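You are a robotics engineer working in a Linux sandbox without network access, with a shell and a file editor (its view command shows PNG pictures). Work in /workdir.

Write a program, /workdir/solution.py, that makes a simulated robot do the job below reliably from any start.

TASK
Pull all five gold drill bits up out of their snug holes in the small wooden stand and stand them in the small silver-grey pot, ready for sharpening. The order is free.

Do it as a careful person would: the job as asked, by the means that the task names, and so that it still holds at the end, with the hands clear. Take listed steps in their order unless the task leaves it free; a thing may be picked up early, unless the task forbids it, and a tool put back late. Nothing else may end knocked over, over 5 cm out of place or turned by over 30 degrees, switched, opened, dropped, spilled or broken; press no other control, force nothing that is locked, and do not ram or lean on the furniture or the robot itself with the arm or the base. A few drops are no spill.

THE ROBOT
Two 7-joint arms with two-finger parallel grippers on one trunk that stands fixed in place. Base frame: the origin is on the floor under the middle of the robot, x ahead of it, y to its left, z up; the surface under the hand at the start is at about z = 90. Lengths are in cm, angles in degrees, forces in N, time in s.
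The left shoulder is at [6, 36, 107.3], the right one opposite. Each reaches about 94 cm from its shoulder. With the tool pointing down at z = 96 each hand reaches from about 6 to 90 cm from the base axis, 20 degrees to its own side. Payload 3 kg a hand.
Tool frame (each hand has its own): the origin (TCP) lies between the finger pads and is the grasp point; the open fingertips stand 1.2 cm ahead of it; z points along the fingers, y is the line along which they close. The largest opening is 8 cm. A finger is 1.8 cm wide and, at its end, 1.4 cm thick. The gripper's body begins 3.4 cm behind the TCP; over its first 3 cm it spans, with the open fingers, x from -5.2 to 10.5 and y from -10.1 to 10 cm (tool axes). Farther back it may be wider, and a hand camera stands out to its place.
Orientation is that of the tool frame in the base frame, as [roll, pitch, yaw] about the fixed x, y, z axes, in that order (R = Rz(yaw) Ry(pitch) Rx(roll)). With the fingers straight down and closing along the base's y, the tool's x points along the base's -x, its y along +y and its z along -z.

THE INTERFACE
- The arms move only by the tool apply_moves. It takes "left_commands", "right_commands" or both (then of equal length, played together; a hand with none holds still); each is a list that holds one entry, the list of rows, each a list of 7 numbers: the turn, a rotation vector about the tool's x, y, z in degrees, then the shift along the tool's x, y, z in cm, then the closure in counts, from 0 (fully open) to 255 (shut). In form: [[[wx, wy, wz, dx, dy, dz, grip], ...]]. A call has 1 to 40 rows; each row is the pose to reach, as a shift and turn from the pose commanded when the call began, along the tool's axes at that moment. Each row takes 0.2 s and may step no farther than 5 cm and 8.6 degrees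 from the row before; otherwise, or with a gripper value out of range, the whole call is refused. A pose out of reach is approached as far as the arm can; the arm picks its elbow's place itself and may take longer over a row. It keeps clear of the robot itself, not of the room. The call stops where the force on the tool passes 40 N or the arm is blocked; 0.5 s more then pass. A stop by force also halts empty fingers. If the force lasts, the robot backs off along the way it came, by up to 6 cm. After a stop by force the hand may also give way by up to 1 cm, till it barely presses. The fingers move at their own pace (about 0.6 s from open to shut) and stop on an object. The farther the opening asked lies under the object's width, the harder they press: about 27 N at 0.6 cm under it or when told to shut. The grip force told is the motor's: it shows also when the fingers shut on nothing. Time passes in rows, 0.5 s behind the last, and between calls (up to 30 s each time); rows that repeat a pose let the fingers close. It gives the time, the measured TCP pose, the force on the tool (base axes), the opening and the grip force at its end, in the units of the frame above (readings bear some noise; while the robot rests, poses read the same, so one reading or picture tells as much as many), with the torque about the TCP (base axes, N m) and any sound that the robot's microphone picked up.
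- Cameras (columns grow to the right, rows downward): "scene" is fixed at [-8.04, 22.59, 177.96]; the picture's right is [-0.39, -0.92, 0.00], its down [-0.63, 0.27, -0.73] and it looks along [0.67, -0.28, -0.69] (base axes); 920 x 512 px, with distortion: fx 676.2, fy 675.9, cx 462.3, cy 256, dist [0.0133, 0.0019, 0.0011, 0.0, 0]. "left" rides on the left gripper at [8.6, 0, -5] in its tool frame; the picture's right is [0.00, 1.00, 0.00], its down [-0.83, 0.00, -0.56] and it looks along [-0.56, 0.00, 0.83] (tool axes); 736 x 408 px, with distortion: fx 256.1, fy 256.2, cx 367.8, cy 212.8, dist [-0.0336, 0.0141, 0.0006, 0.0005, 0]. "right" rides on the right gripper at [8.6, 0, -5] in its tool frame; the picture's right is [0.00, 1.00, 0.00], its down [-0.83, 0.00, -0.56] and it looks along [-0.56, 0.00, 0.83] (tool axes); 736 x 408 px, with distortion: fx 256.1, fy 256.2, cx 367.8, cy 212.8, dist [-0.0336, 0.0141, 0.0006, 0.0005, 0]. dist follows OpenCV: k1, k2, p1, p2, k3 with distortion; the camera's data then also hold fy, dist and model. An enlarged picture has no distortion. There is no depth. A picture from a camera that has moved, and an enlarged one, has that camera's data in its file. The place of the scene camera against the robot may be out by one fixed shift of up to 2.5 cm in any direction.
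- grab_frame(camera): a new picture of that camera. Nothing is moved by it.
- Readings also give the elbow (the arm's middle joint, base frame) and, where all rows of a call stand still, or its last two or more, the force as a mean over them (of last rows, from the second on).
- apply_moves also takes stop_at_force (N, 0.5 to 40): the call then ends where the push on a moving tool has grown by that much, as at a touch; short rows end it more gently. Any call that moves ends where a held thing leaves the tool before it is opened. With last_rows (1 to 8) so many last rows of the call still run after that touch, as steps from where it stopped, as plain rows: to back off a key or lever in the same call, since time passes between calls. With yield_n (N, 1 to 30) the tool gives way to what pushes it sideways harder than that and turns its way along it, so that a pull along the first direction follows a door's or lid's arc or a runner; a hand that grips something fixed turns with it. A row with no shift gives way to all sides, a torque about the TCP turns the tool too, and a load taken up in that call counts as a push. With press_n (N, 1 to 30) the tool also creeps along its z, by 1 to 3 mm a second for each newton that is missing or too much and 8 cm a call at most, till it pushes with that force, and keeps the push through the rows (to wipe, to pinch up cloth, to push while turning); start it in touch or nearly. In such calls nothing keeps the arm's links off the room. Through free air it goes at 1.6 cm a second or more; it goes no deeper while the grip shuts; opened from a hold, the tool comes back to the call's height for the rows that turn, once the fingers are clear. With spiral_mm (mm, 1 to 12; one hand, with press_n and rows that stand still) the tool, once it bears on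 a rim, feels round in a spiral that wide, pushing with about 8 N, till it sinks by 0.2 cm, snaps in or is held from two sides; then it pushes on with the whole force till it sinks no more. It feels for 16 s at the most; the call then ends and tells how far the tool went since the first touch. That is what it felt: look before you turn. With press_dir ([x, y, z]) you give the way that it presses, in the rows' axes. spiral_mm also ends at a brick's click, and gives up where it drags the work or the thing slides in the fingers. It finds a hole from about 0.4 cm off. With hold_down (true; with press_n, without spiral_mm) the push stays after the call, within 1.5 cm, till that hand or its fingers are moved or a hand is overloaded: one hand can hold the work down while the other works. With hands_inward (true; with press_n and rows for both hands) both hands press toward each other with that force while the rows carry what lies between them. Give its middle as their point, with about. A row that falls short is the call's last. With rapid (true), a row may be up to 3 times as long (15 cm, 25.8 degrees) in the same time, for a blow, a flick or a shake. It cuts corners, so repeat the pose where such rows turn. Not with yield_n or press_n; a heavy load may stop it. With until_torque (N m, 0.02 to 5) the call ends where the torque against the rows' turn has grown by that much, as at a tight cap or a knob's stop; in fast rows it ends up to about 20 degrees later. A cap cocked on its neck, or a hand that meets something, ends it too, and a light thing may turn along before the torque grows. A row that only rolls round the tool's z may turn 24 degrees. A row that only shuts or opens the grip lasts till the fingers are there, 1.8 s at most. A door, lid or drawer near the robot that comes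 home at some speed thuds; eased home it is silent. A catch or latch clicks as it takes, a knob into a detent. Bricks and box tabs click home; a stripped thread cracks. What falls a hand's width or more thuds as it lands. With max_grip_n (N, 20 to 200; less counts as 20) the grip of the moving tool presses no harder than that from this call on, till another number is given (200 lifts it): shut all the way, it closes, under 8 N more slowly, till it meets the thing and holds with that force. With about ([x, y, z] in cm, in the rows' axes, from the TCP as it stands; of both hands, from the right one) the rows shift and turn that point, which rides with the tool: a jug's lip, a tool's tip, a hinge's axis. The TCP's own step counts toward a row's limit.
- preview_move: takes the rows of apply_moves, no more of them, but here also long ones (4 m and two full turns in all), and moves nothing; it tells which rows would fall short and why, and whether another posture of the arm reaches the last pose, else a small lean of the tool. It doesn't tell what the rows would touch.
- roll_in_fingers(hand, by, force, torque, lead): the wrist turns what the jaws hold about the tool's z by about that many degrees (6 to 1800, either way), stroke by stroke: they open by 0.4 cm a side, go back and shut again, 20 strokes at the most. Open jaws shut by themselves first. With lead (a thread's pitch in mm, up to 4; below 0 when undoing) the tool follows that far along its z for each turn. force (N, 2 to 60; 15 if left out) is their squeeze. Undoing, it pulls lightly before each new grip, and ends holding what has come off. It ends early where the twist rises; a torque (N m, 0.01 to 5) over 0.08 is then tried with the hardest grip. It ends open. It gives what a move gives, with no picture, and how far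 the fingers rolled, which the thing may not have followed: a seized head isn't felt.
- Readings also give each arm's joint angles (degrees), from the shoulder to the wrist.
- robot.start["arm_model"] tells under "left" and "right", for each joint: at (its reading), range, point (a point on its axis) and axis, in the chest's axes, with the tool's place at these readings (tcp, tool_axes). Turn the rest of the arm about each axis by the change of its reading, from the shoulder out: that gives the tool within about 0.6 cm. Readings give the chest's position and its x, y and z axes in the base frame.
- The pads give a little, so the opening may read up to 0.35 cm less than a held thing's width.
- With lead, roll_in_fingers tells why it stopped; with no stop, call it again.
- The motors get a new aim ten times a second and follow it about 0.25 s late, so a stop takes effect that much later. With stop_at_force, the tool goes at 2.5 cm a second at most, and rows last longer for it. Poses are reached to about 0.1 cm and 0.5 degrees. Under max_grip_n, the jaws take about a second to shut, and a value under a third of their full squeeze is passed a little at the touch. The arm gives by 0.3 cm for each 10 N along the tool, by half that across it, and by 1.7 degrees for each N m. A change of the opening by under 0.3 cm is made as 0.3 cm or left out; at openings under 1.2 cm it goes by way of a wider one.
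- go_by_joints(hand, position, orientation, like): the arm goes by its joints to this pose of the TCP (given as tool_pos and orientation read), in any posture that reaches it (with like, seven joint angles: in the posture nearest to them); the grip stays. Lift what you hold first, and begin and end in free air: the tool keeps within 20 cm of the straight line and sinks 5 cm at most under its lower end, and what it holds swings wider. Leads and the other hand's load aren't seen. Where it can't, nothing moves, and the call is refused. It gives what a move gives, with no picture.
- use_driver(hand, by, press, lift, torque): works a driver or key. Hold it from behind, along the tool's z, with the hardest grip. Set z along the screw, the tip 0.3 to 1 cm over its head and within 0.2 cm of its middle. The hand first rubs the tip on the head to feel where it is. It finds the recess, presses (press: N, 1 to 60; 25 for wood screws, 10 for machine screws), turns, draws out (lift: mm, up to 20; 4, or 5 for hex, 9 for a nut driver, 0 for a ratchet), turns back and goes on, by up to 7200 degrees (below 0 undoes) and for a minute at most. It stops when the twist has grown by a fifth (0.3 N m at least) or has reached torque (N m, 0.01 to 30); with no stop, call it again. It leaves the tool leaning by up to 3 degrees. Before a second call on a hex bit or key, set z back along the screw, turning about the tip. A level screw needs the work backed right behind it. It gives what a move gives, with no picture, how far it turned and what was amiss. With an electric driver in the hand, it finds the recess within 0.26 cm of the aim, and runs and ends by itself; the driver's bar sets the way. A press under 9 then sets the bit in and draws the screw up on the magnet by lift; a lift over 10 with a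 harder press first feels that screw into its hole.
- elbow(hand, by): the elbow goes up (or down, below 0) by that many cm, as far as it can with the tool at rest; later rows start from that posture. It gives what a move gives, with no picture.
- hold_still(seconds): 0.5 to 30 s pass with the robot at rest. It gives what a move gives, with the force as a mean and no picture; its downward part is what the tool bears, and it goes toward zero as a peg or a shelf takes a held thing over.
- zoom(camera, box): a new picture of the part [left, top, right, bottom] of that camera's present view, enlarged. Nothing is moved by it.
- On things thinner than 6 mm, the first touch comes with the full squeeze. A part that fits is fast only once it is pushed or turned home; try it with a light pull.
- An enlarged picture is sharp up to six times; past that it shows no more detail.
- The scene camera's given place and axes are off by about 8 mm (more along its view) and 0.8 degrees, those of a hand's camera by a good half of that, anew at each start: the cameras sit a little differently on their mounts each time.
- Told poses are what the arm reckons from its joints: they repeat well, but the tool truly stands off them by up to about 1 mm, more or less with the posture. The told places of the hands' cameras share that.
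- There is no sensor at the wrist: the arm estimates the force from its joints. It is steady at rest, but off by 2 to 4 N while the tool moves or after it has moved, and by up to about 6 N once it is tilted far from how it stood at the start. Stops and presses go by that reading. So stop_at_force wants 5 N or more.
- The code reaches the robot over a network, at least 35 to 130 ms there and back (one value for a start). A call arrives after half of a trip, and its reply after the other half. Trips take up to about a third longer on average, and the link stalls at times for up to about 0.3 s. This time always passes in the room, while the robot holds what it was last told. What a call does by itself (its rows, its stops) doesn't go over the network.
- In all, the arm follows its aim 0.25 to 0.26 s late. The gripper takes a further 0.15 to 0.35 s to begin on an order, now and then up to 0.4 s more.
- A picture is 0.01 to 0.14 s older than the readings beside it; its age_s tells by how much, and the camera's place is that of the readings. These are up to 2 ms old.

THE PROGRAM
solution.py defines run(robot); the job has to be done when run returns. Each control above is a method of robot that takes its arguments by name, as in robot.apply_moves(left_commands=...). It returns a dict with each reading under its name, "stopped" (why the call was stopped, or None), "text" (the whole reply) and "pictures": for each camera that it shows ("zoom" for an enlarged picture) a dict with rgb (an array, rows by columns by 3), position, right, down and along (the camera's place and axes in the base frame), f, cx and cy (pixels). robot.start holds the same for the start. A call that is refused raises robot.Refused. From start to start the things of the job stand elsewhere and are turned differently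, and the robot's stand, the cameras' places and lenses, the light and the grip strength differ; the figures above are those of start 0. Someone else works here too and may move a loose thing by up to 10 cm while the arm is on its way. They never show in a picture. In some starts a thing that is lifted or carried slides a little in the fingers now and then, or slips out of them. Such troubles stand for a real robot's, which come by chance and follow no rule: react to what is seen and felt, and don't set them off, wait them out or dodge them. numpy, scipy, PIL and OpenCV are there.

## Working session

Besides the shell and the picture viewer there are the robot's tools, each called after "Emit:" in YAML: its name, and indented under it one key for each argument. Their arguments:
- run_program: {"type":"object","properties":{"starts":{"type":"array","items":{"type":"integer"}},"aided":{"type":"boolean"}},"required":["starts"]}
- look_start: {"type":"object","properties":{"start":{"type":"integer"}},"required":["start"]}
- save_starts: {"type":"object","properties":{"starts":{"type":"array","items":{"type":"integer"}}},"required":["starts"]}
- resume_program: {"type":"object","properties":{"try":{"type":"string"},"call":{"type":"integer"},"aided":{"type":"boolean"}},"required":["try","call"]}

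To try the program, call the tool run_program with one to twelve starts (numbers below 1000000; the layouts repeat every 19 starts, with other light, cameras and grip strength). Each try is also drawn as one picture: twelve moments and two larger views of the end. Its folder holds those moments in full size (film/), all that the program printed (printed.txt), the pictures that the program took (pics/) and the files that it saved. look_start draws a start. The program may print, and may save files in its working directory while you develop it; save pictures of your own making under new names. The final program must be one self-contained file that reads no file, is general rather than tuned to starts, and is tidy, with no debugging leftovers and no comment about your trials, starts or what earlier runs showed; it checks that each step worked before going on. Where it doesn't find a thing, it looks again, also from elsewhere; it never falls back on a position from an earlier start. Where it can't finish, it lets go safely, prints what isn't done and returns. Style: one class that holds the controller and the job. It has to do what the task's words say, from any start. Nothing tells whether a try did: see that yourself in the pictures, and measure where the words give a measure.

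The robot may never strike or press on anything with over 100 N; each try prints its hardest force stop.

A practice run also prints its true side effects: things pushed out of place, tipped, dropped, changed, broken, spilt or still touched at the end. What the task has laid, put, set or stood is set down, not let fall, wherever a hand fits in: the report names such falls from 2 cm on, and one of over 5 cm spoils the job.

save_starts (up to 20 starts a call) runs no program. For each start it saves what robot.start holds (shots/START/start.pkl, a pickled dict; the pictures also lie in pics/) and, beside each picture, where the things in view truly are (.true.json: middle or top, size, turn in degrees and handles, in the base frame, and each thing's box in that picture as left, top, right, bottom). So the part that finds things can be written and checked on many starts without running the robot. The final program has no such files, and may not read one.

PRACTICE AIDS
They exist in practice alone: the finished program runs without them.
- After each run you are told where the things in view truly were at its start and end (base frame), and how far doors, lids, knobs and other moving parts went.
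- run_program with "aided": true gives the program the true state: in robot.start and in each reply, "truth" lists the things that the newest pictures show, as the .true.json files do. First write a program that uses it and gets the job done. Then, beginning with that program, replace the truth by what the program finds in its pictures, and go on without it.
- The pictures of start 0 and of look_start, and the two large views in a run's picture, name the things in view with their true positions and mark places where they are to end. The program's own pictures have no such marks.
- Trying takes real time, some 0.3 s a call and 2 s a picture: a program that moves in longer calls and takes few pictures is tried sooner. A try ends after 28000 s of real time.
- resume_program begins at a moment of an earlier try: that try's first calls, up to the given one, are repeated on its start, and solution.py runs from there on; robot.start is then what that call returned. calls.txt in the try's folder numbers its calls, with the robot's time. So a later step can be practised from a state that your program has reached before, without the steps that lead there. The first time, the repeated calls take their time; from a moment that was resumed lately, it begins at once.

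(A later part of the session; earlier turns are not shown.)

Emit:
run_program:
  starts: [163,164,165,166,167,168,169,170,175,177,178,180]
  aided: true

```text
start 163: the program ran to its end; ended at 283 s after 176 calls; force stops 0; side effects: none; picture: runs/033_start163/film.png
truly, at the start (base frame, cm): drill bit middle [75.0, 18.0, 97.5], turned -90.0 degrees; brush pot middle [27.8, 13.5, 94.3], turned -89.0 degrees; drill bit middle [75.0, 21.0, 97.1], turned -90.0 degrees; drill bit middle [75.0, 24.0, 96.7], turned -90.0 degrees; drill bit middle [75.0, 27.0, 96.3], turned -90.0 degrees; drill bit middle [75.0, 30.0, 95.9], turned -90.0 degrees; sisal buffing wheel middle [45.0, 34.0, 106.0], turned to 0.0 degrees (shut 0.0, open 360.0); aluminum strip middle [67.8, -70.6, 90.1], turned -10.0 degrees; second strip end middle [66.5, -78.0, 90.1], turned to 0.0 degrees (shut 0.0, open 130.0); buffing machine switch middle [36.4, 55.0, 95.2], turned to -0.0 degrees (shut 0.0, open 50.0); spray can middle [83.0, -37.0, 100.0], turned -90.0 degrees; door knob middle [28.0, 35.0, 92.4], turned -90.0 degrees; plain steel plate middle [30.0, 23.0, 90.5], turned -93.0 degrees; cotton buffing wheel middle [45.0, 76.0, 106.0], turned to 0.0 degrees (shut 0.0, open 360.0); drill press speed dial middle [50.0, 2.5, 143.0], turned to 0.0 degrees (shut 0.0, open 120.0); oil bottle middle [75.0, -27.0, 98.5], turned -90.0 degrees
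truly, at the end (base frame, cm): drill bit middle [27.8, 14.9, 97.1], turned 94.0 degrees; brush pot middle [27.8, 13.5, 94.3], turned -89.0 degrees; drill bit middle [26.1, 13.4, 96.7], turned -31.0 degrees; drill bit middle [28.9, 14.3, 96.3], turned -96.0 degrees; drill bit middle [27.4, 11.8, 95.9], turned -64.0 degrees; drill bit middle [27.4, 14.0, 95.1], turned -67.0 degrees; chuck guard middle [42.4, -4.9, 127.3], turned to 0.0 degrees (shut 0.0, open 100.0); drill press chuck middle [45.0, -5.0, 125.9], turned to 0.0 degrees (shut 0.0, open 360.0); drill press quill middle [45.0, -5.0, 136.0], slid to -0.0 (shut -0.1, open 6.2); drill press speed dial middle [50.0, 2.5, 143.0], turned to 0.0 degrees (shut 0.0, open 120.0); tapper crank middle [43.0, -52.5, 120.0], turned to 0.0 degrees (shut 0.0, open 360.0); tapper slider middle [42.0, -48.0, 115.6], slid to 0.04 (shut 0.0, open 4.1); aluminum strip middle [67.8, -70.6, 90.1], turned -10.0 degrees; second strip end middle [66.5, -78.0, 90.1], turned to 0.0 degrees (shut 0.0, open 130.0); sisal buffing wheel middle [45.0, 34.0, 106.0], turned to 0.0 degrees (shut 0.0, open 360.0); spray can middle [83.0, -37.0, 100.0], turned -90.0 degrees
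truly, parts that move: sisal buffing wheel turns from 0 (shut) to 360 (open) degrees: 0 at the start, 0 to 0 on the way, 0 at the end; second strip end turns from 0 (shut) to 130 (open) degrees: 0 at the start, 0 to 0 on the way, 0 at the end; buffing machine switch turns from 0 (shut) to 50 (open) degrees: -0 at the start, -0 to -0 on the way, -0 at the end; cotton buffing wheel turns from 0 (shut) to 360 (open) degrees: 0 at the start, 0 to 0 on the way, 0 at the end; drill press speed dial turns from 0 (shut) to 120 (open) degrees: 0 at the start, 0 to 0 on the way, 0 at the end; drill press chuck turns from 0 (shut) to 360 (open) degrees: 0 at the start, 0 to 0 on the way, 0 at the end; chuck guard turns from 0 (shut) to 100 (open) degrees: 0 at the start, 0 to 0 on the way, 0 at the end; drill press quill slides from -1 (shut) to 62 (open) mm: -0 at the start, -0 to -0 on the way, -0 at the end
Done: all five bits stand in the pot.
t=283 cpu=46 calls=177

start 164: the program ran to its end; ended at 301 s after 149 calls; force stops 0; side effects: none; picture: runs/033_start164/film.png
truly, at the start (base frame, cm): drill bit middle [-2.0, -105.0, 97.5], turned 180.0 degrees; brush pot middle [21.6, -80.5, 94.3], turned -165.0 degrees; drill bit middle [1.0, -105.0, 97.1], turned 180.0 degrees; drill bit middle [4.0, -105.0, 96.7], turned 180.0 degrees; drill bit middle [7.0, -105.0, 96.3], turned 180.0 degrees; drill bit middle [10.0, -105.0, 95.9], turned 180.0 degrees; sisal buffing wheel middle [14.0, -75.0, 106.0], turned to 0.0 degrees (shut 0.0, open 360.0); chuck guard middle [-25.0, -72.4, 127.3], turned to 0.0 degrees (shut 0.0, open 100.0); drill press switch middle [-25.0, -67.4, 144.2], turned to -0.0 degrees (shut 0.0, open 50.0); door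 knob middle [15.0, -58.0, 92.4], turned 180.0 degrees; plain steel plate middle [3.0, -60.0, 90.5], turned 176.0 degrees; buffing machine switch middle [35.0, -66.4, 95.2], turned to -0.0 degrees (shut 0.0, open 50.0)
truly, at the end (base frame, cm): drill bit middle [21.9, -81.3, 96.8], turned 116.0 degrees; brush pot middle [21.6, -80.5, 94.3], turned -165.0 degrees; drill bit middle [22.9, -81.0, 96.7], turned 95.0 degrees; drill bit middle [19.9, -80.8, 96.3], turned 100.0 degrees; drill bit middle [21.9, -81.7, 95.7], turned 104.0 degrees; drill bit middle [20.7, -82.0, 95.5], turned 94.0 degrees; sisal buffing wheel middle [14.0, -75.0, 106.0], turned to 0.0 degrees (shut 0.0, open 360.0); tape roll middle [18.4, -111.1, 154.2], turned -179.0 degrees; drill press speed dial middle [-17.6, -80.0, 143.0], turned to 0.0 degrees (shut 0.0, open 120.0); tape roll middle [32.5, -111.0, 154.2], turned 180.0 degrees; fluid bottle middle [6.7, -108.3, 161.0], turned 177.0 degrees; buffing machine switch middle [35.0, -66.4, 95.2], turned to -0.0 degrees (shut 0.0, open 50.0); compound box middle [37.0, -100.0, 92.0], turned -172.0 degrees; drill press chuck middle [-25.0, -75.0, 125.9], turned to 0.0 degrees (shut 0.0, open 360.0); chuck guard middle [-25.0, -72.4, 127.3], turned to 0.0 degrees (shut 0.0, open 100.0)
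truly, parts that move: sisal buffing wheel turns from 0 (shut) to 360 (open) degrees: 0 at the start, 0 to 0 on the way, 0 at the end; chuck guard turns from 0 (shut) to 100 (open) degrees: 0 at the start, 0 to 0 on the way, 0 at the end; drill press switch turns from 0 (shut) to 50 (open) degrees: -0 at the start, -0 to -0 on the way, -0 at the end; buffing machine switch turns from 0 (shut) to 50 (open) degrees: -0 at the start, -0 to -0 on the way, -0 at the end; cotton buffing wheel turns from 0 (shut) to 360 (open) degrees: 0 at the start, 0 to 0 on the way, 0 at the end; drill press chuck turns from 0 (shut) to 360 (open) degrees: 0 at the start, 0 to 0 on the way, 0 at the end; drill press speed dial turns from 0 (shut) to 120 (open) degrees: 0 at the start, 0 to 0 on the way, 0 at the end; drill press quill slides from -1 (shut) to 62 (open) mm: -0 at the start, -0 to -0 on the way, -0 at the end
Done: all five bits stand in the pot.
t=301 cpu=81 calls=150

start 165: the program ran to its end; ended at 340 s after 176 calls; force stops 0; side effects: none; picture: runs/033_start165/film.png
truly, at the start (base frame, cm): drill bit middle [75.7, 58.7, 97.5], turned -45.0 degrees; brush pot middle [42.4, 43.8, 94.3], turned -82.0 degrees; drill bit middle [73.5, 60.8, 97.1], turned -45.0 degrees; drill bit middle [71.4, 62.9, 96.7], turned -45.0 degrees; drill bit middle [69.3, 65.1, 96.3], turned -45.0 degrees; drill bit middle [67.2, 67.2, 95.9], turned -45.0 degrees; sisal buffing wheel middle [43.1, 48.8, 106.0], turned to 0.0 degrees (shut 0.0, open 360.0); chuck guard middle [68.8, 19.4, 127.3], turned to 0.0 degrees (shut 0.0, open 100.0); drill press switch middle [65.3, 15.8, 144.2], turned to -0.0 degrees (shut 0.0, open 50.0); drill press chuck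 middle [70.7, 21.2, 125.9], turned to 0.0 degrees (shut 0.0, open 360.0); drill press quill middle [70.7, 21.2, 136.0], slid to -0.0 (shut -0.1, open 6.2); door knob middle [30.4, 37.5, 92.4], turned -45.0 degrees; drill press feed lever middle [77.9, 13.8, 148.7], turned to -0.0 degrees (shut 0.0, open 80.0); buffing machine switch middle [22.2, 57.5, 95.2], turned to -0.0 degrees (shut 0.0, open 50.0); plain steel plate middle [40.3, 30.4, 90.5], turned -48.0 degrees; drilled steel plate middle [75.7, -6.4, 90.5], turned -48.0 degrees
truly, at the end (base frame, cm): drill bit middle [43.3, 42.1, 97.1], turned 85.0 degrees; brush pot middle [42.4, 43.8, 94.3], turned -82.0 degrees; drill bit middle [44.0, 43.6, 96.7], turned 111.0 degrees; drill bit middle [41.5, 43.0, 96.0], turned 140.0 degrees; drill bit middle [42.0, 42.5, 95.8], turned 91.0 degrees; drill bit middle [44.0, 42.6, 95.5], turned 85.0 degrees; sisal buffing wheel middle [43.1, 48.8, 106.0], turned to 0.0 degrees (shut 0.0, open 360.0); chuck guard middle [68.8, 19.4, 127.3], turned to 0.0 degrees (shut 0.0, open 100.0); drill press chuck middle [70.7, 21.2, 125.9], turned to 0.0 degrees (shut 0.0, open 360.0); drill press switch middle [65.3, 15.8, 144.2], turned to -0.0 degrees (shut 0.0, open 50.0); plain steel plate middle [40.3, 30.4, 90.5], turned -48.0 degrees; drill press quill middle [70.7, 21.2, 136.0], slid to -0.0 (shut -0.1, open 6.2); door knob middle [30.4, 37.5, 92.4], turned -45.0 degrees; drill press feed lever middle [77.9, 13.8, 148.7], turned to -0.0 degrees (shut 0.0, open 80.0); drilled steel plate middle [75.7, -6.4, 90.5], turned -48.0 degrees; buffing machine switch middle [22.2, 57.5, 95.2], turned to -0.0 degrees (shut 0.0, open 50.0)
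truly, parts that move: sisal buffing wheel turns from 0 (shut) to 360 (open) degrees: 0 at the start, 0 to 0 on the way, 0 at the end; chuck guard turns from 0 (shut) to 100 (open) degrees: 0 at the start, 0 to 0 on the way, 0 at the end; drill press switch turns from 0 (shut) to 50 (open) degrees: -0 at the start, -0 to -0 on the way, -0 at the end; drill press chuck turns from 0 (shut) to 360 (open) degrees: 0 at the start, 0 to 0 on the way, 0 at the end; drill press quill slides from -1 (shut) to 62 (open) mm: -0 at the start, -0 to -0 on the way, -0 at the end; drill press feed lever turns from 0 (shut) to 80 (open) degrees: -0 at the start, -0 to -0 on the way, -0 at the end; buffing machine switch turns from 0 (shut) to 50 (open) degrees: -0 at the start, -0 to -0 on the way, -0 at the end; cotton buffing wheel turns from 0 (shut) to 360 (open) degrees: 0 at the start, 0 to 0 on the way, 0 at the end
Done: all five bits stand in the pot.
t=339 cpu=78 calls=177

start 166: the program ran to its end; ended at 329 s after 173 calls; force stops 0; side effects: none; picture: runs/033_start166/film.png
truly, at the start (base frame, cm): drill bit middle [75.0, -22.0, 97.5], turned -90.0 degrees; brush pot middle [50.8, 1.6, 94.3], turned -51.0 degrees; drill bit middle [75.0, -19.0, 97.1], turned -90.0 degrees; drill bit middle [75.0, -16.0, 96.7], turned -90.0 degrees; drill bit middle [75.0, -13.0, 96.3], turned -90.0 degrees; drill bit middle [75.0, -10.0, 95.9], turned -90.0 degrees; drill press chuck middle [45.0, -45.0, 125.9], turned to 0.0 degrees (shut 0.0, open 360.0); sisal buffing wheel middle [45.0, -6.0, 106.0], turned to 0.0 degrees (shut 0.0, open 360.0); plain steel plate middle [30.0, -17.0, 90.5], turned -94.0 degrees; cotton buffing wheel middle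 [45.0, 36.0, 106.0], turned to 0.0 degrees (shut 0.0, open 360.0); compound box middle [70.0, 17.0, 92.0], turned -82.0 degrees; door knob middle [28.0, -5.0, 92.4], turned -90.0 degrees
truly, at the end (base frame, cm): drill bit middle [51.5, 2.7, 97.1], turned -174.0 degrees; brush pot middle [50.7, 1.4, 94.3], turned -51.0 degrees; drill bit middle [52.1, 1.4, 96.4], turned -54.0 degrees; drill bit middle [51.1, -0.2, 96.2], turned -114.0 degrees; drill bit middle [52.5, 0.8, 95.9], turned 158.0 degrees; drill bit middle [51.5, 0.4, 95.3], turned -77.0 degrees; sisal buffing wheel middle [45.0, -6.0, 106.0], turned to 0.0 degrees (shut 0.0, open 360.0); cotton buffing wheel middle [45.0, 36.0, 106.0], turned to 0.0 degrees (shut 0.0, open 360.0); compound box middle [70.0, 17.0, 92.0], turned -82.0 degrees
truly, parts that move: drill press chuck turns from 0 (shut) to 360 (open) degrees: 0 at the start, 0 to 0 on the way, 0 at the end; sisal buffing wheel turns from 0 (shut) to 360 (open) degrees: 0 at the start, 0 to 0 on the way, 0 at the end; cotton buffing wheel turns from 0 (shut) to 360 (open) degrees: 0 at the start, 0 to 0 on the way, 0 at the end; wire wheel turns from 0 (shut) to 360 (open) degrees: 0 at the start, 0 to 0 on the way, 0 at the end
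Trouble: a bit slipped out of the fingers
Done: all five bits stand in the pot.
t=329 cpu=91 calls=174

start 167: the program ran to its end; ended at 546 s after 278 calls; force stops 0; side effects: none; picture: runs/033_start167/film.png
truly, at the start (base frame, cm): drill bit middle [54.4, 79.9, 97.5], turned -45.0 degrees; brush pot middle [17.5, 69.4, 94.3], turned 105.0 degrees; drill bit middle [52.3, 82.0, 97.1], turned -45.0 degrees; drill bit middle [50.2, 84.1, 96.7], turned -45.0 degrees; drill bit middle [48.1, 86.3, 96.3], turned -45.0 degrees; drill bit middle [46.0, 88.4, 95.9], turned -45.0 degrees; drill press chuck middle [49.5, 42.4, 125.9], turned to 0.0 degrees (shut 0.0, open 360.0); sisal buffing wheel middle [21.9, 70.0, 106.0], turned to 0.0 degrees (shut 0.0, open 360.0); tapper slider middle [77.8, 9.9, 115.6], slid to 0.04 (shut 0.0, open 4.1); tapper spindle middle [78.5, 10.6, 115.1], slid to 0.0 (shut 0.0, open 1.2); plain steel plate middle [19.1, 51.6, 90.5], turned -48.0 degrees; tapper crank middle [81.7, 7.4, 120.0], turned to 0.0 degrees (shut 0.0, open 360.0); door knob middle [9.2, 58.7, 92.4], turned -45.0 degrees; drilled steel plate middle [54.4, 14.8, 90.5], turned -48.0 degrees
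truly, at the end (base frame, cm): drill bit middle [18.2, 70.8, 96.9], turned -16.0 degrees; brush pot middle [17.5, 69.4, 94.3], turned 105.0 degrees; drill bit middle [16.0, 69.2, 96.5], turned 139.0 degrees; drill bit middle [16.3, 68.0, 96.3], turned 128.0 degrees; drill bit middle [18.6, 70.5, 95.8], turned 147.0 degrees; drill bit middle [14.6, 71.3, 90.3], turned 141.0 degrees; sisal buffing wheel middle [21.9, 70.0, 106.0], turned to -0.0 degrees (shut 0.0, open 360.0); buffing machine switch middle [1.0, 78.7, 95.2], turned to -0.0 degrees (shut 0.0, open 50.0); cotton buffing wheel middle [-7.8, 99.7, 106.0], turned to 0.0 degrees (shut 0.0, open 360.0); tapper slider middle [77.8, 9.9, 115.6], slid to 0.04 (shut 0.0, open 4.1); tapper spindle middle [78.5, 10.6, 115.1], slid to 0.0 (shut 0.0, open 1.2); tapper crank middle [81.7, 7.4, 120.0], turned to 0.0 degrees (shut 0.0, open 360.0); chuck guard middle [47.6, 40.6, 127.3], turned to 0.0 degrees (shut 0.0, open 100.0); door knob middle [9.2, 58.7, 92.4], turned -45.0 degrees; drilled steel plate middle [54.4, 14.8, 90.5], turned -48.0 degrees; drill press chuck middle [49.5, 42.4, 125.9], turned to 0.0 degrees (shut 0.0, open 360.0)
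truly, parts that move: drill press chuck turns from 0 (shut) to 360 (open) degrees: 0 at the start, 0 to 0 on the way, 0 at the end; sisal buffing wheel turns from 0 (shut) to 360 (open) degrees: 0 at the start, 0 to 0 on the way, -0 at the end; tapper slider slides from 0 (shut) to 41 (open) mm: 0.4 at the start, 0.4 to 0.4 on the way, 0.4 at the end; tapper spindle slides from 0 (shut) to 12 (open) mm: 0 at the start, 0 to 0 on the way, 0 at the end; tapper crank turns from 0 (shut) to 360 (open) degrees: 0 at the start, 0 to 0 on the way, 0 at the end; buffing machine switch turns from 0 (shut) to 50 (open) degrees: -0 at the start, -0 to -0 on the way, -0 at the end; cotton buffing wheel turns from 0 (shut) to 360 (open) degrees: 0 at the start, 0 to 0 on the way, 0 at the end; chuck guard turns from 0 (shut) to 100 (open) degrees: 0 at the start, 0 to 0 on the way, 0 at the end
Trouble: a bit slipped out of the fingers
Trouble: the hand found no room to take a bit to the pot
Trouble: the hand found no room to take a bit to the pot
Trouble: the hand found no room to take a bit to the pot
Trouble: the hand found no room to take a bit to the pot
Trouble: the hand found no room to take a bit to the pot
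Trouble: a bit slipped out of the fingers
Trouble: a bit slipped out of the fingers
Trouble: the hand found no room to take a bit to the pot
Trouble: the hand found no room to take a bit to the pot
Trouble: the hand found no room to take a bit to the pot
Trouble: the hand found no room to take a bit to the pot
Trouble: the hand found no room to take a bit to the pot
Trouble: the hand found no room to take a bit to the pot
Not done: the 6 mm bit is left where it is (bench).
t=545 cpu=174 calls=279

start 168: the program ran to its end; ended at 263 s after 138 calls; force stops 0; side effects: none; picture: runs/033_start168/film.png
truly, at the start (base frame, cm): drill bit middle [75.0, 8.0, 97.5], turned -90.0 degrees; brush pot middle [43.9, 3.1, 94.3], turned -145.0 degrees; drill bit middle [75.0, 11.0, 97.1], turned -90.0 degrees; drill bit middle [75.0, 14.0, 96.7], turned -90.0 degrees; drill bit middle [75.0, 17.0, 96.3], turned -90.0 degrees; drill bit middle [75.0, 20.0, 95.9], turned -90.0 degrees; chuck guard middle [42.4, -14.9, 127.3], turned to 0.0 degrees (shut 0.0, open 100.0); drill press chuck middle [45.0, -15.0, 125.9], turned to 0.0 degrees (shut 0.0, open 360.0); sisal buffing wheel middle [45.0, 24.0, 106.0], turned to 0.0 degrees (shut 0.0, open 360.0); drill press quill middle [45.0, -15.0, 136.0], slid to -0.0 (shut -0.1, open 6.2); buffing machine switch middle [36.4, 45.0, 95.2], turned to -0.0 degrees (shut 0.0, open 50.0); plain steel plate middle [30.0, 13.0, 90.5], turned -94.0 degrees; door knob middle [28.0, 25.0, 92.4], turned -90.0 degrees; cotton buffing wheel middle [45.0, 66.0, 106.0], turned to 0.0 degrees (shut 0.0, open 360.0); drilled steel plate middle [29.0, -38.0, 90.5], turned -93.0 degrees; compound box middle [70.0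, 47.0, 92.0], turned -82.0 degrees
truly, at the end (base frame, cm): drill bit middle [43.0, 2.0, 97.1], turned -135.0 degrees; brush pot middle [43.9, 3.1, 94.3], turned -145.0 degrees; drill bit middle [43.6, 4.5, 96.7], turned -111.0 degrees; drill bit middle [45.0, 1.9, 96.3], turned -85.0 degrees; drill bit middle [42.3, 3.3, 95.9], turned -99.0 degrees; drill bit middle [45.3, 3.7, 95.5], turned -72.0 degrees; sisal buffing wheel middle [45.0, 24.0, 106.0], turned to 0.0 degrees (shut 0.0, open 360.0); tapper crank middle [43.0, -62.5, 120.0], turned to 0.0 degrees (shut 0.0, open 360.0); tapper slider middle [42.0, -58.0, 115.6], slid to 0.04 (shut 0.0, open 4.1); drill press chuck middle [45.0, -15.0, 125.9], turned to 0.0 degrees (shut 0.0, open 360.0); tapper spindle middle [43.0, -58.0, 115.1], slid to 0.0 (shut 0.0, open 1.2); chuck guard middle [42.4, -14.9, 127.3], turned to 0.0 degrees (shut 0.0, open 100.0); drill press quill middle [45.0, -15.0, 136.0], slid to -0.0 (shut -0.1, open 6.2); plain steel plate middle [30.0, 13.0, 90.5], turned -94.0 degrees; door knob middle [28.0, 25.0, 92.4], turned -90.0 degrees; tape roll middle [81.1, 28.4, 154.2], turned -89.0 degrees
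truly, parts that move: chuck guard turns from 0 (shut) to 100 (open) degrees: 0 at the start, 0 to 0 on the way, 0 at the end; drill press chuck turns from 0 (shut) to 360 (open) degrees: 0 at the start, 0 to 0 on the way, 0 at the end; sisal buffing wheel turns from 0 (shut) to 360 (open) degrees: 0 at the start, 0 to 0 on the way, 0 at the end; drill press quill slides from -1 (shut) to 62 (open) mm: -0 at the start, -0 to -0 on the way, -0 at the end; buffing machine switch turns from 0 (shut) to 50 (open) degrees: -0 at the start, -0 to -0 on the way, -0 at the end; cotton buffing wheel turns from 0 (shut) to 360 (open) degrees: 0 at the start, 0 to 0 on the way, 0 at the end; tapper slider slides from 0 (shut) to 41 (open) mm: 0.4 at the start, 0.4 to 0.4 on the way, 0.4 at the end; tapper crank turns from 0 (shut) to 360 (open) degrees: 0 at the start, 0 to 0 on the way, 0 at the end
Done: all five bits stand in the pot.
t=262 cpu=40 calls=139

start 169: the program ran to its end; ended at 295 s after 159 calls; force stops 0; side effects: none; picture: runs/033_start169/film.png
truly, at the start (base frame, cm): drill bit middle [58.7, -82.7, 97.5], turned -135.0 degrees; brush pot middle [42.2, -72.3, 94.3], turned -118.0 degrees; drill bit middle [60.8, -80.6, 97.1], turned -135.0 degrees; drill bit middle [63.0, -78.5, 96.7], turned -135.0 degrees; drill bit middle [65.1, -76.4, 96.3], turned -135.0 degrees; drill bit middle [67.2, -74.2, 95.9], turned -135.0 degrees; sisal buffing wheel middle [48.8, -50.2, 106.0], turned to 0.0 degrees (shut 0.0, open 360.0); chuck guard middle [19.4, -75.9, 127.3], turned to 0.0 degrees (shut 0.0, open 100.0); drill press chuck middle [21.2, -77.8, 125.9], turned to 0.0 degrees (shut 0.0, open 360.0); drill press quill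 middle [21.2, -77.8, 136.0], slid to -0.0 (shut -0.1, open 6.2); cotton buffing wheel middle [78.5, -20.5, 106.0], turned to 0.0 degrees (shut 0.0, open 360.0); door knob middle [37.5, -37.5, 92.4], turned -135.0 degrees; plain steel plate middle [30.4, -47.4, 90.5], turned -138.0 degrees; buffing machine switch middle [57.5, -29.2, 95.2], turned to -0.0 degrees (shut 0.0, open 50.0); hex bar middle [73.5, -2.8, 90.9], turned -137.0 degrees
truly, at the end (base frame, cm): drill bit middle [40.9, -72.9, 97.1], turned 168.0 degrees; brush pot middle [42.2, -72.3, 94.3], turned -118.0 degrees; drill bit middle [42.5, -73.8, 96.7], turned -114.0 degrees; drill bit middle [42.8, -71.1, 96.3], turned -109.0 degrees; drill bit middle [41.2, -71.1, 95.9], turned -129.0 degrees; drill bit middle [43.8, -72.6, 95.5], turned -111.0 degrees; sisal buffing wheel middle [48.8, -50.2, 106.0], turned to 0.0 degrees (shut 0.0, open 360.0); cotton buffing wheel middle [78.5, -20.5, 106.0], turned to 0.0 degrees (shut 0.0, open 360.0); drill press chuck middle [21.2, -77.8, 125.9], turned to 0.0 degrees (shut 0.0, open 360.0); chuck guard middle [19.4, -75.9, 127.3], turned to 0.0 degrees (shut 0.0, open 100.0); buffing machine switch middle [57.5, -29.2, 95.2], turned to -0.0 degrees (shut 0.0, open 50.0); hex bar middle [73.5, -2.8, 90.9], turned -137.0 degrees; door knob middle [37.5, -37.5, 92.4], turned -135.0 degrees; compound box middle [82.7, -51.6, 92.0], turned -127.0 degrees; plain steel plate middle [30.4, -47.4, 90.5], turned -138.0 degrees
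truly, parts that move: sisal buffing wheel turns from 0 (shut) to 360 (open) degrees: 0 at the start, 0 to 0 on the way, 0 at the end; chuck guard turns from 0 (shut) to 100 (open) degrees: 0 at the start, 0 to 0 on the way, 0 at the end; drill press chuck turns from 0 (shut) to 360 (open) degrees: 0 at the start, 0 to 0 on the way, 0 at the end; drill press quill slides from -1 (shut) to 62 (open) mm: -0 at the start, -0 to -0 on the way, -0 at the end; cotton buffing wheel turns from 0 (shut) to 360 (open) degrees: 0 at the start, 0 to 0 on the way, 0 at the end; buffing machine switch turns from 0 (shut) to 50 (open) degrees: -0 at the start, -0 to -0 on the way, -0 at the end
Trouble: a bit slipped out of the fingers
Done: all five bits stand in the pot.
t=295 cpu=45 calls=160

start 170: the program ran to its end; ended at 266 s after 152 calls; force stops 0; side effects: none; picture: runs/033_start170/film.png
truly, at the start (base frame, cm): drill bit middle [80.0, 23.0, 97.5], turned -90.0 degrees; brush pot middle [60.1, 40.9, 94.3], turned 95.0 degrees; drill bit middle [80.0, 26.0, 97.1], turned -90.0 degrees; drill bit middle [80.0, 29.0, 96.7], turned -90.0 degrees; drill bit middle [80.0, 32.0, 96.3], turned -90.0 degrees; drill bit middle [80.0, 35.0, 95.9], turned -90.0 degrees; chuck guard middle [47.4, 0.1, 127.3], turned to 0.0 degrees (shut 0.0, open 100.0); drill press chuck middle [50.0, 0.0, 125.9], turned to 0.0 degrees (shut 0.0, open 360.0); sisal buffing wheel middle [50.0, 39.0, 106.0], turned to 0.0 degrees (shut 0.0, open 360.0); door knob middle [33.0, 40.0, 92.4], turned -90.0 degrees; buffing machine switch middle [41.4, 60.0, 95.2], turned to -0.0 degrees (shut 0.0, open 50.0); drilled steel plate middle [34.0, -23.0, 90.5], turned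 -93.0 degrees; plain steel plate middle [35.0, 28.0, 90.5], turned -94.0 degrees; tapper slider middle [47.0, -43.0, 115.6], slid to 0.04 (shut 0.0, open 4.1)
truly, at the end (base frame, cm): drill bit middle [60.3, 40.1, 96.9], turned 166.0 degrees; brush pot middle [60.1, 40.9, 94.3], turned 95.0 degrees; drill bit middle [61.0, 42.8, 96.8], turned 170.0 degrees; drill bit middle [60.7, 39.7, 96.1], turned -149.0 degrees; drill bit middle [61.2, 41.0, 95.6], turned -130.0 degrees; drill bit middle [59.8, 41.9, 95.3], turned 46.0 degrees; sisal buffing wheel middle [50.0, 39.0, 106.0], turned to 0.0 degrees (shut 0.0, open 360.0); chuck guard middle [47.4, 0.1, 127.3], turned to 0.0 degrees (shut 0.0, open 100.0); drill press quill middle [50.0, 0.0, 136.0], slid to -0.0 (shut -0.1, open 6.2); drill press chuck middle [50.0, 0.0, 125.9], turned to 0.0 degrees (shut 0.0, open 360.0); compound box middle [75.0, 62.0, 92.0], turned -82.0 degrees; cotton buffing wheel middle [50.0, 81.0, 106.0], turned to 0.0 degrees (shut 0.0, open 360.0); tapper slider middle [47.0, -43.0, 115.6], slid to 0.04 (shut 0.0, open 4.1); tapper spindle middle [48.0, -43.0, 115.1], slid to 0.0 (shut 0.0, open 1.2); tapper crank middle [48.0, -47.5, 120.0], turned to 0.0 degrees (shut 0.0, open 360.0)
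truly, parts that move: chuck guard turns from 0 (shut) to 100 (open) degrees: 0 at the start, 0 to 0 on the way, 0 at the end; drill press chuck turns from 0 (shut) to 360 (open) degrees: 0 at the start, 0 to 0 on the way, 0 at the end; sisal buffing wheel turns from 0 (shut) to 360 (open) degrees: 0 at the start, 0 to 0 on the way, 0 at the end; buffing machine switch turns from 0 (shut) to 50 (open) degrees: -0 at the start, -0 to -0 on the way, -0 at the end; tapper slider slides from 0 (shut) to 41 (open) mm: 0.4 at the start, 0.4 to 0.4 on the way, 0.4 at the end; tapper crank turns from 0 (shut) to 360 (open) degrees: 0 at the start, 0 to 0 on the way, 0 at the end; cotton buffing wheel turns from 0 (shut) to 360 (open) degrees: 0 at the start, 0 to 0 on the way, 0 at the end; drill press quill slides from -1 (shut) to 62 (open) mm: -0 at the start, -0 to -0 on the way, -0 at the end
Done: all five bits stand in the pot.
t=266 cpu=52 calls=153

start 175: the program ran to its end; ended at 229 s after 130 calls; force stops 0; side effects: none; picture: runs/033_start175/film.png
truly, at the start (base frame, cm): drill bit middle [51.6, -82.7, 97.5], turned -135.0 degrees; brush pot middle [29.8, -60.7, 94.3], turned 55.0 degrees; drill bit middle [53.7, -80.6, 97.1], turned -135.0 degrees; drill bit middle [55.9, -78.5, 96.7], turned -135.0 degrees; drill bit middle [58.0, -76.4, 96.3], turned -135.0 degrees; drill bit middle [60.1, -74.2, 95.9], turned -135.0 degrees; sisal buffing wheel middle [41.7, -50.2, 106.0], turned to 0.0 degrees (shut 0.0, open 360.0); cotton buffing wheel middle [71.4, -20.5, 106.0], turned to 0.0 degrees (shut 0.0, open 360.0); door knob middle [30.4, -37.5, 92.4], turned -135.0 degrees; buffing machine switch middle [50.5, -29.3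, 95.2], turned to -0.0 degrees (shut 0.0, open 50.0); hex bar middle [66.5, -2.8, 90.9], turned -137.0 degrees; plain steel plate middle [23.3, -47.4, 90.5], turned -138.0 degrees; chuck guard middle [12.3, -75.9, 127.3], turned to 0.0 degrees (shut 0.0, open 100.0); drill press chuck middle [14.1, -77.8, 125.9], turned to 0.0 degrees (shut 0.0, open 360.0); wire wheel middle [87.0, -4.9, 106.0], turned to 0.0 degrees (shut 0.0, open 360.0); drill press quill middle [14.1, -77.8, 136.0], slid to -0.0 (shut -0.1, open 6.2)
truly, at the end (base frame, cm): drill bit middle [30.2, -59.3, 97.1], turned -135.0 degrees; brush pot middle [29.8, -60.7, 94.3], turned 55.0 degrees; drill bit middle [29.1, -62.1, 96.7], turned -87.0 degrees; drill bit middle [28.3, -60.4, 96.3], turned -178.0 degrees; drill bit middle [31.2, -59.9, 95.9], turned -105.0 degrees; drill bit middle [30.8, -62.0, 95.5], turned -90.0 degrees; sisal buffing wheel middle [41.7, -50.2, 106.0], turned to 0.0 degrees (shut 0.0, open 360.0); cotton buffing wheel middle [71.4, -20.5, 106.0], turned to 0.0 degrees (shut 0.0, open 360.0); buffing machine switch middle [50.5, -29.3, 95.2], turned to -0.0 degrees (shut 0.0, open 50.0); hex bar middle [66.5, -2.8, 90.9], turned -137.0 degrees; drill press chuck middle [14.1, -77.8, 125.9], turned to 0.0 degrees (shut 0.0, open 360.0); chuck guard middle [12.3, -75.9, 127.3], turned to 0.0 degrees (shut 0.0, open 100.0); drill press quill middle [14.1, -77.8, 136.0], slid to -0.0 (shut -0.1, open 6.2); door knob middle [30.4, -37.5, 92.4], turned -135.0 degrees; wire wheel middle [87.0, -4.9, 106.0], turned to 0.0 degrees (shut 0.0, open 360.0); plain steel plate middle [23.3, -47.4, 90.5], turned -138.0 degrees
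truly, parts that move: sisal buffing wheel turns from 0 (shut) to 360 (open) degrees: 0 at the start, 0 to 0 on the way, 0 at the end; cotton buffing wheel turns from 0 (shut) to 360 (open) degrees: 0 at the start, 0 to 0 on the way, 0 at the end; buffing machine switch turns from 0 (shut) to 50 (open) degrees: -0 at the start, -0 to -0 on the way, -0 at the end; chuck guard turns from 0 (shut) to 100 (open) degrees: 0 at the start, 0 to 0 on the way, 0 at the end; drill press chuck turns from 0 (shut) to 360 (open) degrees: 0 at the start, 0 to 0 on the way, 0 at the end; wire wheel turns from 0 (shut) to 360 (open) degrees: 0 at the start, 0 to 0 on the way, 0 at the end; drill press quill slides from -1 (shut) to 62 (open) mm: -0 at the start, -0 to -0 on the way, -0 at the end; drill press switch turns from 0 (shut) to 50 (open) degrees: -0 at the start, -0 to -0 on the way, -0 at the end
Done: all five bits stand in the pot.
t=229 cpu=35 calls=131

start 177: the program ran to its end; ended at 257 s after 148 calls; force stops 0; side effects: none; picture: runs/033_start177/film.png
truly, at the start (base frame, cm): drill bit middle [75.0, -22.0, 97.5], turned -90.0 degrees; brush pot middle [62.1, -12.0, 94.3], turned -162.0 degrees; drill bit middle [75.0, -19.0, 97.1], turned -90.0 degrees; drill bit middle [75.0, -16.0, 96.7], turned -90.0 degrees; drill bit middle [75.0, -13.0, 96.3], turned -90.0 degrees; drill bit middle [75.0, -10.0, 95.9], turned -90.0 degrees; chuck guard middle [42.4, -44.9, 127.3], turned to 0.0 degrees (shut 0.0, open 100.0); drill press chuck middle [45.0, -45.0, 125.9], turned to 0.0 degrees (shut 0.0, open 360.0); drill press quill middle [45.0, -45.0, 136.0], slid to -0.0 (shut -0.1, open 6.2); drill press switch middle [37.4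, -45.0, 144.2], turned to -0.0 degrees (shut 0.0, open 50.0); compound box middle [70.0, 17.0, 92.0], turned -82.0 degrees; sisal buffing wheel middle [45.0, -6.0, 106.0], turned to 0.0 degrees (shut 0.0, open 360.0); cotton buffing wheel middle [45.0, 36.0, 106.0], turned to 0.0 degrees (shut 0.0, open 360.0); buffing machine switch middle [36.4, 15.0, 95.2], turned to -0.0 degrees (shut 0.0, open 50.0); plain steel plate middle [30.0, -17.0, 90.5], turned -93.0 degrees; shop rag middle [73.0, 45.0, 90.3], its own corners [[65.4, 50.4, 90.1], [65.4, 49.8, 90.3], [65.8, 49.9, 90.4], [66.1, 50.3, 90.6]], 27% lying open
truly, at the end (base frame, cm): drill bit middle [61.1, -10.9, 97.1], turned -73.0 degrees; brush pot middle [62.1, -12.0, 94.3], turned -162.0 degrees; drill bit middle [63.0, -13.3, 96.7], turned 152.0 degrees; drill bit middle [61.1, -13.0, 96.3], turned -159.0 degrees; drill bit middle [62.4, -10.5, 95.9], turned -54.0 degrees; drill bit middle [63.7, -11.8, 95.5], turned -101.0 degrees; sisal buffing wheel middle [45.0, -6.0, 106.0], turned to 0.0 degrees (shut 0.0, open 360.0); cotton buffing wheel middle [45.0, 36.0, 106.0], turned to 0.0 degrees (shut 0.0, open 360.0); drill press chuck middle [45.0, -45.0, 125.9], turned to 0.0 degrees (shut 0.0, open 360.0); drill press quill middle [45.0, -45.0, 136.0], slid to -0.0 (shut -0.1, open 6.2); chuck guard middle [42.4, -44.9, 127.3], turned to 0.0 degrees (shut 0.0, open 100.0); compound box middle [70.0, 17.0, 92.0], turned -82.0 degrees
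truly, parts that move: chuck guard turns from 0 (shut) to 100 (open) degrees: 0 at the start, 0 to 0 on the way, 0 at the end; drill press chuck turns from 0 (shut) to 360 (open) degrees: 0 at the start, 0 to 0 on the way, 0 at the end; drill press quill slides from -1 (shut) to 62 (open) mm: -0 at the start, -0 to -0 on the way, -0 at the end; drill press switch turns from 0 (shut) to 50 (open) degrees: -0 at the start, -0 to -0 on the way, -0 at the end; sisal buffing wheel turns from 0 (shut) to 360 (open) degrees: 0 at the start, 0 to 0 on the way, 0 at the end; cotton buffing wheel turns from 0 (shut) to 360 (open) degrees: 0 at the start, 0 to 0 on the way, 0 at the end; buffing machine switch turns from 0 (shut) to 50 (open) degrees: -0 at the start, -0 to -0 on the way, -0 at the end; wire wheel turns from 0 (shut) to 360 (open) degrees: 0 at the start, 0 to 0 on the way, 0 at the end
Trouble: a bit slipped out of the fingers
Done: all five bits stand in the pot.
t=257 cpu=36 calls=149

start 178: the program ran to its end; ended at 260 s after 139 calls; force stops 0; side effects: none; picture: runs/033_start178/film.png
truly, at the start (base frame, cm): drill bit middle [75.0, 8.0, 97.5], turned -90.0 degrees; brush pot middle [46.8, 13.7, 94.3], turned 53.0 degrees; drill bit middle [75.0, 11.0, 97.1], turned -90.0 degrees; drill bit middle [75.0, 14.0, 96.7], turned -90.0 degrees; drill bit middle [75.0, 17.0, 96.3], turned -90.0 degrees; drill bit middle [75.0, 20.0, 95.9], turned -90.0 degrees; chuck guard middle [42.4, -14.9, 127.3], turned to 0.0 degrees (shut 0.0, open 100.0); drill press chuck middle [45.0, -15.0, 125.9], turned to 0.0 degrees (shut 0.0, open 360.0); drill press quill middle [45.0, -15.0, 136.0], slid to -0.0 (shut -0.1, open 6.2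); sisal buffing wheel middle [45.0, 24.0, 106.0], turned to 0.0 degrees (shut 0.0, open 360.0); plain steel plate middle [30.0, 13.0, 90.5], turned -93.0 degrees; buffing machine switch middle [36.4, 45.0, 95.2], turned to -0.0 degrees (shut 0.0, open 50.0); drilled steel plate middle [29.0, -38.0, 90.5], turned -93.0 degrees; door knob middle [28.0, 25.0, 92.4], turned -90.0 degrees; cotton buffing wheel middle [45.0, 66.0, 106.0], turned to 0.0 degrees (shut 0.0, open 360.0)
truly, at the end (base frame, cm): drill bit middle [46.0, 14.6, 97.1], turned 134.0 degrees; brush pot middle [46.8, 13.7, 94.3], turned 53.0 degrees; drill bit middle [46.4, 12.2, 96.7], turned -44.0 degrees; drill bit middle [48.3, 14.6, 96.3], turned -91.0 degrees; drill bit middle [45.3, 13.7, 95.9], turned -103.0 degrees; drill bit middle [48.1, 12.7, 95.5], turned -108.0 degrees; sisal buffing wheel middle [45.0, 24.0, 106.0], turned to 0.0 degrees (shut 0.0, open 360.0); tapper crank middle [43.0, -62.5, 120.0], turned to 0.0 degrees (shut 0.0, open 360.0); tapper slider middle [42.0, -58.0, 115.6], slid to 0.04 (shut 0.0, open 4.1); tapper spindle middle [43.0, -58.0, 115.1], slid to 0.0 (shut 0.0, open 1.2); drill press chuck middle [45.0, -15.0, 125.9], turned to 0.0 degrees (shut 0.0, open 360.0); chuck guard middle [42.4, -14.9, 127.3], turned to 0.0 degrees (shut 0.0, open 100.0); compound box middle [70.0, 47.0, 92.0], turned -82.0 degrees; door knob middle [28.0, 25.0, 92.4], turned -90.0 degrees; drill press quill middle [45.0, -15.0, 136.0], slid to -0.0 (shut -0.1, open 6.2); plain steel plate middle [30.0, 13.0, 90.5], turned -93.0 degrees
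truly, parts that move: chuck guard turns from 0 (shut) to 100 (open) degrees: 0 at the start, 0 to 0 on the way, 0 at the end; drill press chuck turns from 0 (shut) to 360 (open) degrees: 0 at the start, 0 to 0 on the way, 0 at the end; drill press quill slides from -1 (shut) to 62 (open) mm: -0 at the start, -0 to -0 on the way, -0 at the end; sisal buffing wheel turns from 0 (shut) to 360 (open) degrees: 0 at the start, 0 to 0 on the way, 0 at the end; buffing machine switch turns from 0 (shut) to 50 (open) degrees: -0 at the start, -0 to -0 on the way, -0 at the end; cotton buffing wheel turns from 0 (shut) to 360 (open) degrees: 0 at the start, 0 to 0 on the way, 0 at the end; tapper crank turns from 0 (shut) to 360 (open) degrees: 0 at the start, 0 to 0 on the way, 0 at the end; tapper slider slides from 0 (shut) to 41 (open) mm: 0.4 at the start, 0.4 to 0.4 on the way, 0.4 at the end
Done: all five bits stand in the pot.
t=260 cpu=38 calls=140

start 180: the program ran to its end; ended at 276 s after 147 calls; force stops 0; side effects: none; picture: runs/033_start180/film.png
truly, at the start (base frame, cm): drill bit middle [80.0, 23.0, 97.5], turned -90.0 degrees; brush pot middle [42.8, 22.3, 94.3], turned 82.0 degrees; drill bit middle [80.0, 26.0, 97.1], turned -90.0 degrees; drill bit middle [80.0, 29.0, 96.7], turned -90.0 degrees; drill bit middle [80.0, 32.0, 96.3], turned -90.0 degrees; drill bit middle [80.0, 35.0, 95.9], turned -90.0 degrees; chuck guard middle [47.4, 0.1, 127.3], turned to 0.0 degrees (shut 0.0, open 100.0); sisal buffing wheel middle [50.0, 39.0, 106.0], turned to 0.0 degrees (shut 0.0, open 360.0); drill press chuck middle [50.0, 0.0, 125.9], turned to 0.0 degrees (shut 0.0, open 360.0); drill press quill middle [50.0,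 0.0, 136.0], slid to -0.0 (shut -0.1, open 6.2); door knob middle [33.0, 40.0, 92.4], turned -90.0 degrees; buffing machine switch middle [41.4, 60.0, 95.2], turned to -0.0 degrees (shut 0.0, open 50.0); plain steel plate middle [35.0, 28.0, 90.5], turned -94.0 degrees; drilled steel plate middle [34.0, -23.0, 90.5], turned -93.0 degrees; compound box middle [75.0, 62.0, 92.0], turned -82.0 degrees
truly, at the end (base frame, cm): drill bit middle [43.1, 22.0, 97.1], turned -104.0 degrees; brush pot middle [42.8, 22.3, 94.3], turned 82.0 degrees; drill bit middle [41.6, 23.4, 96.7], turned -32.0 degrees; drill bit middle [42.4, 20.7, 96.3], turned -130.0 degrees; drill bit middle [43.6, 23.5, 95.9], turned -77.0 degrees; drill bit middle [44.3, 21.6, 95.5], turned -104.0 degrees; sisal buffing wheel middle [50.0, 39.0, 106.0], turned to 0.0 degrees (shut 0.0, open 360.0); chuck guard middle [47.4, 0.1, 127.3], turned to 0.0 degrees (shut 0.0, open 100.0); drill press quill middle [50.0, 0.0, 136.0], slid to -0.0 (shut -0.1, open 6.2); drill press chuck middle [50.0, 0.0, 125.9], turned to 0.0 degrees (shut 0.0, open 360.0); tapper slider middle [47.0, -43.0, 115.6], slid to 0.04 (shut 0.0, open 4.1); tapper spindle middle [48.0, -43.0, 115.1], slid to 0.0 (shut 0.0, open 1.2); tapper crank middle [48.0, -47.5, 120.0], turned to 0.0 degrees (shut 0.0, open 360.0); door knob middle [33.0, 40.0, 92.4], turned -90.0 degrees; plain steel plate middle [35.0, 28.0, 90.5], turned -94.0 degrees; drilled steel plate middle [34.0, -23.0, 90.5], turned -93.0 degrees
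truly, parts that move: chuck guard turns from 0 (shut) to 100 (open) degrees: 0 at the start, 0 to 0 on the way, 0 at the end; sisal buffing wheel turns from 0 (shut) to 360 (open) degrees: 0 at the start, 0 to 0 on the way, 0 at the end; drill press chuck turns from 0 (shut) to 360 (open) degrees: 0 at the start, 0 to 0 on the way, 0 at the end; drill press quill slides from -1 (shut) to 62 (open) mm: -0 at the start, -0 to -0 on the way, -0 at the end; buffing machine switch turns from 0 (shut) to 50 (open) degrees: -0 at the start, -0 to -0 on the way, -0 at the end; tapper slider slides from 0 (shut) to 41 (open) mm: 0.4 at the start, 0.4 to 0.4 on the way, 0.4 at the end; tapper crank turns from 0 (shut) to 360 (open) degrees: 0 at the start, 0 to 0 on the way, 0 at the end; tapper spindle slides from 0 (shut) to 12 (open) mm: 0 at the start, 0 to 0 on the way, 0 at the end
Done: all five bits stand in the pot.
t=276 cpu=55 calls=148
```

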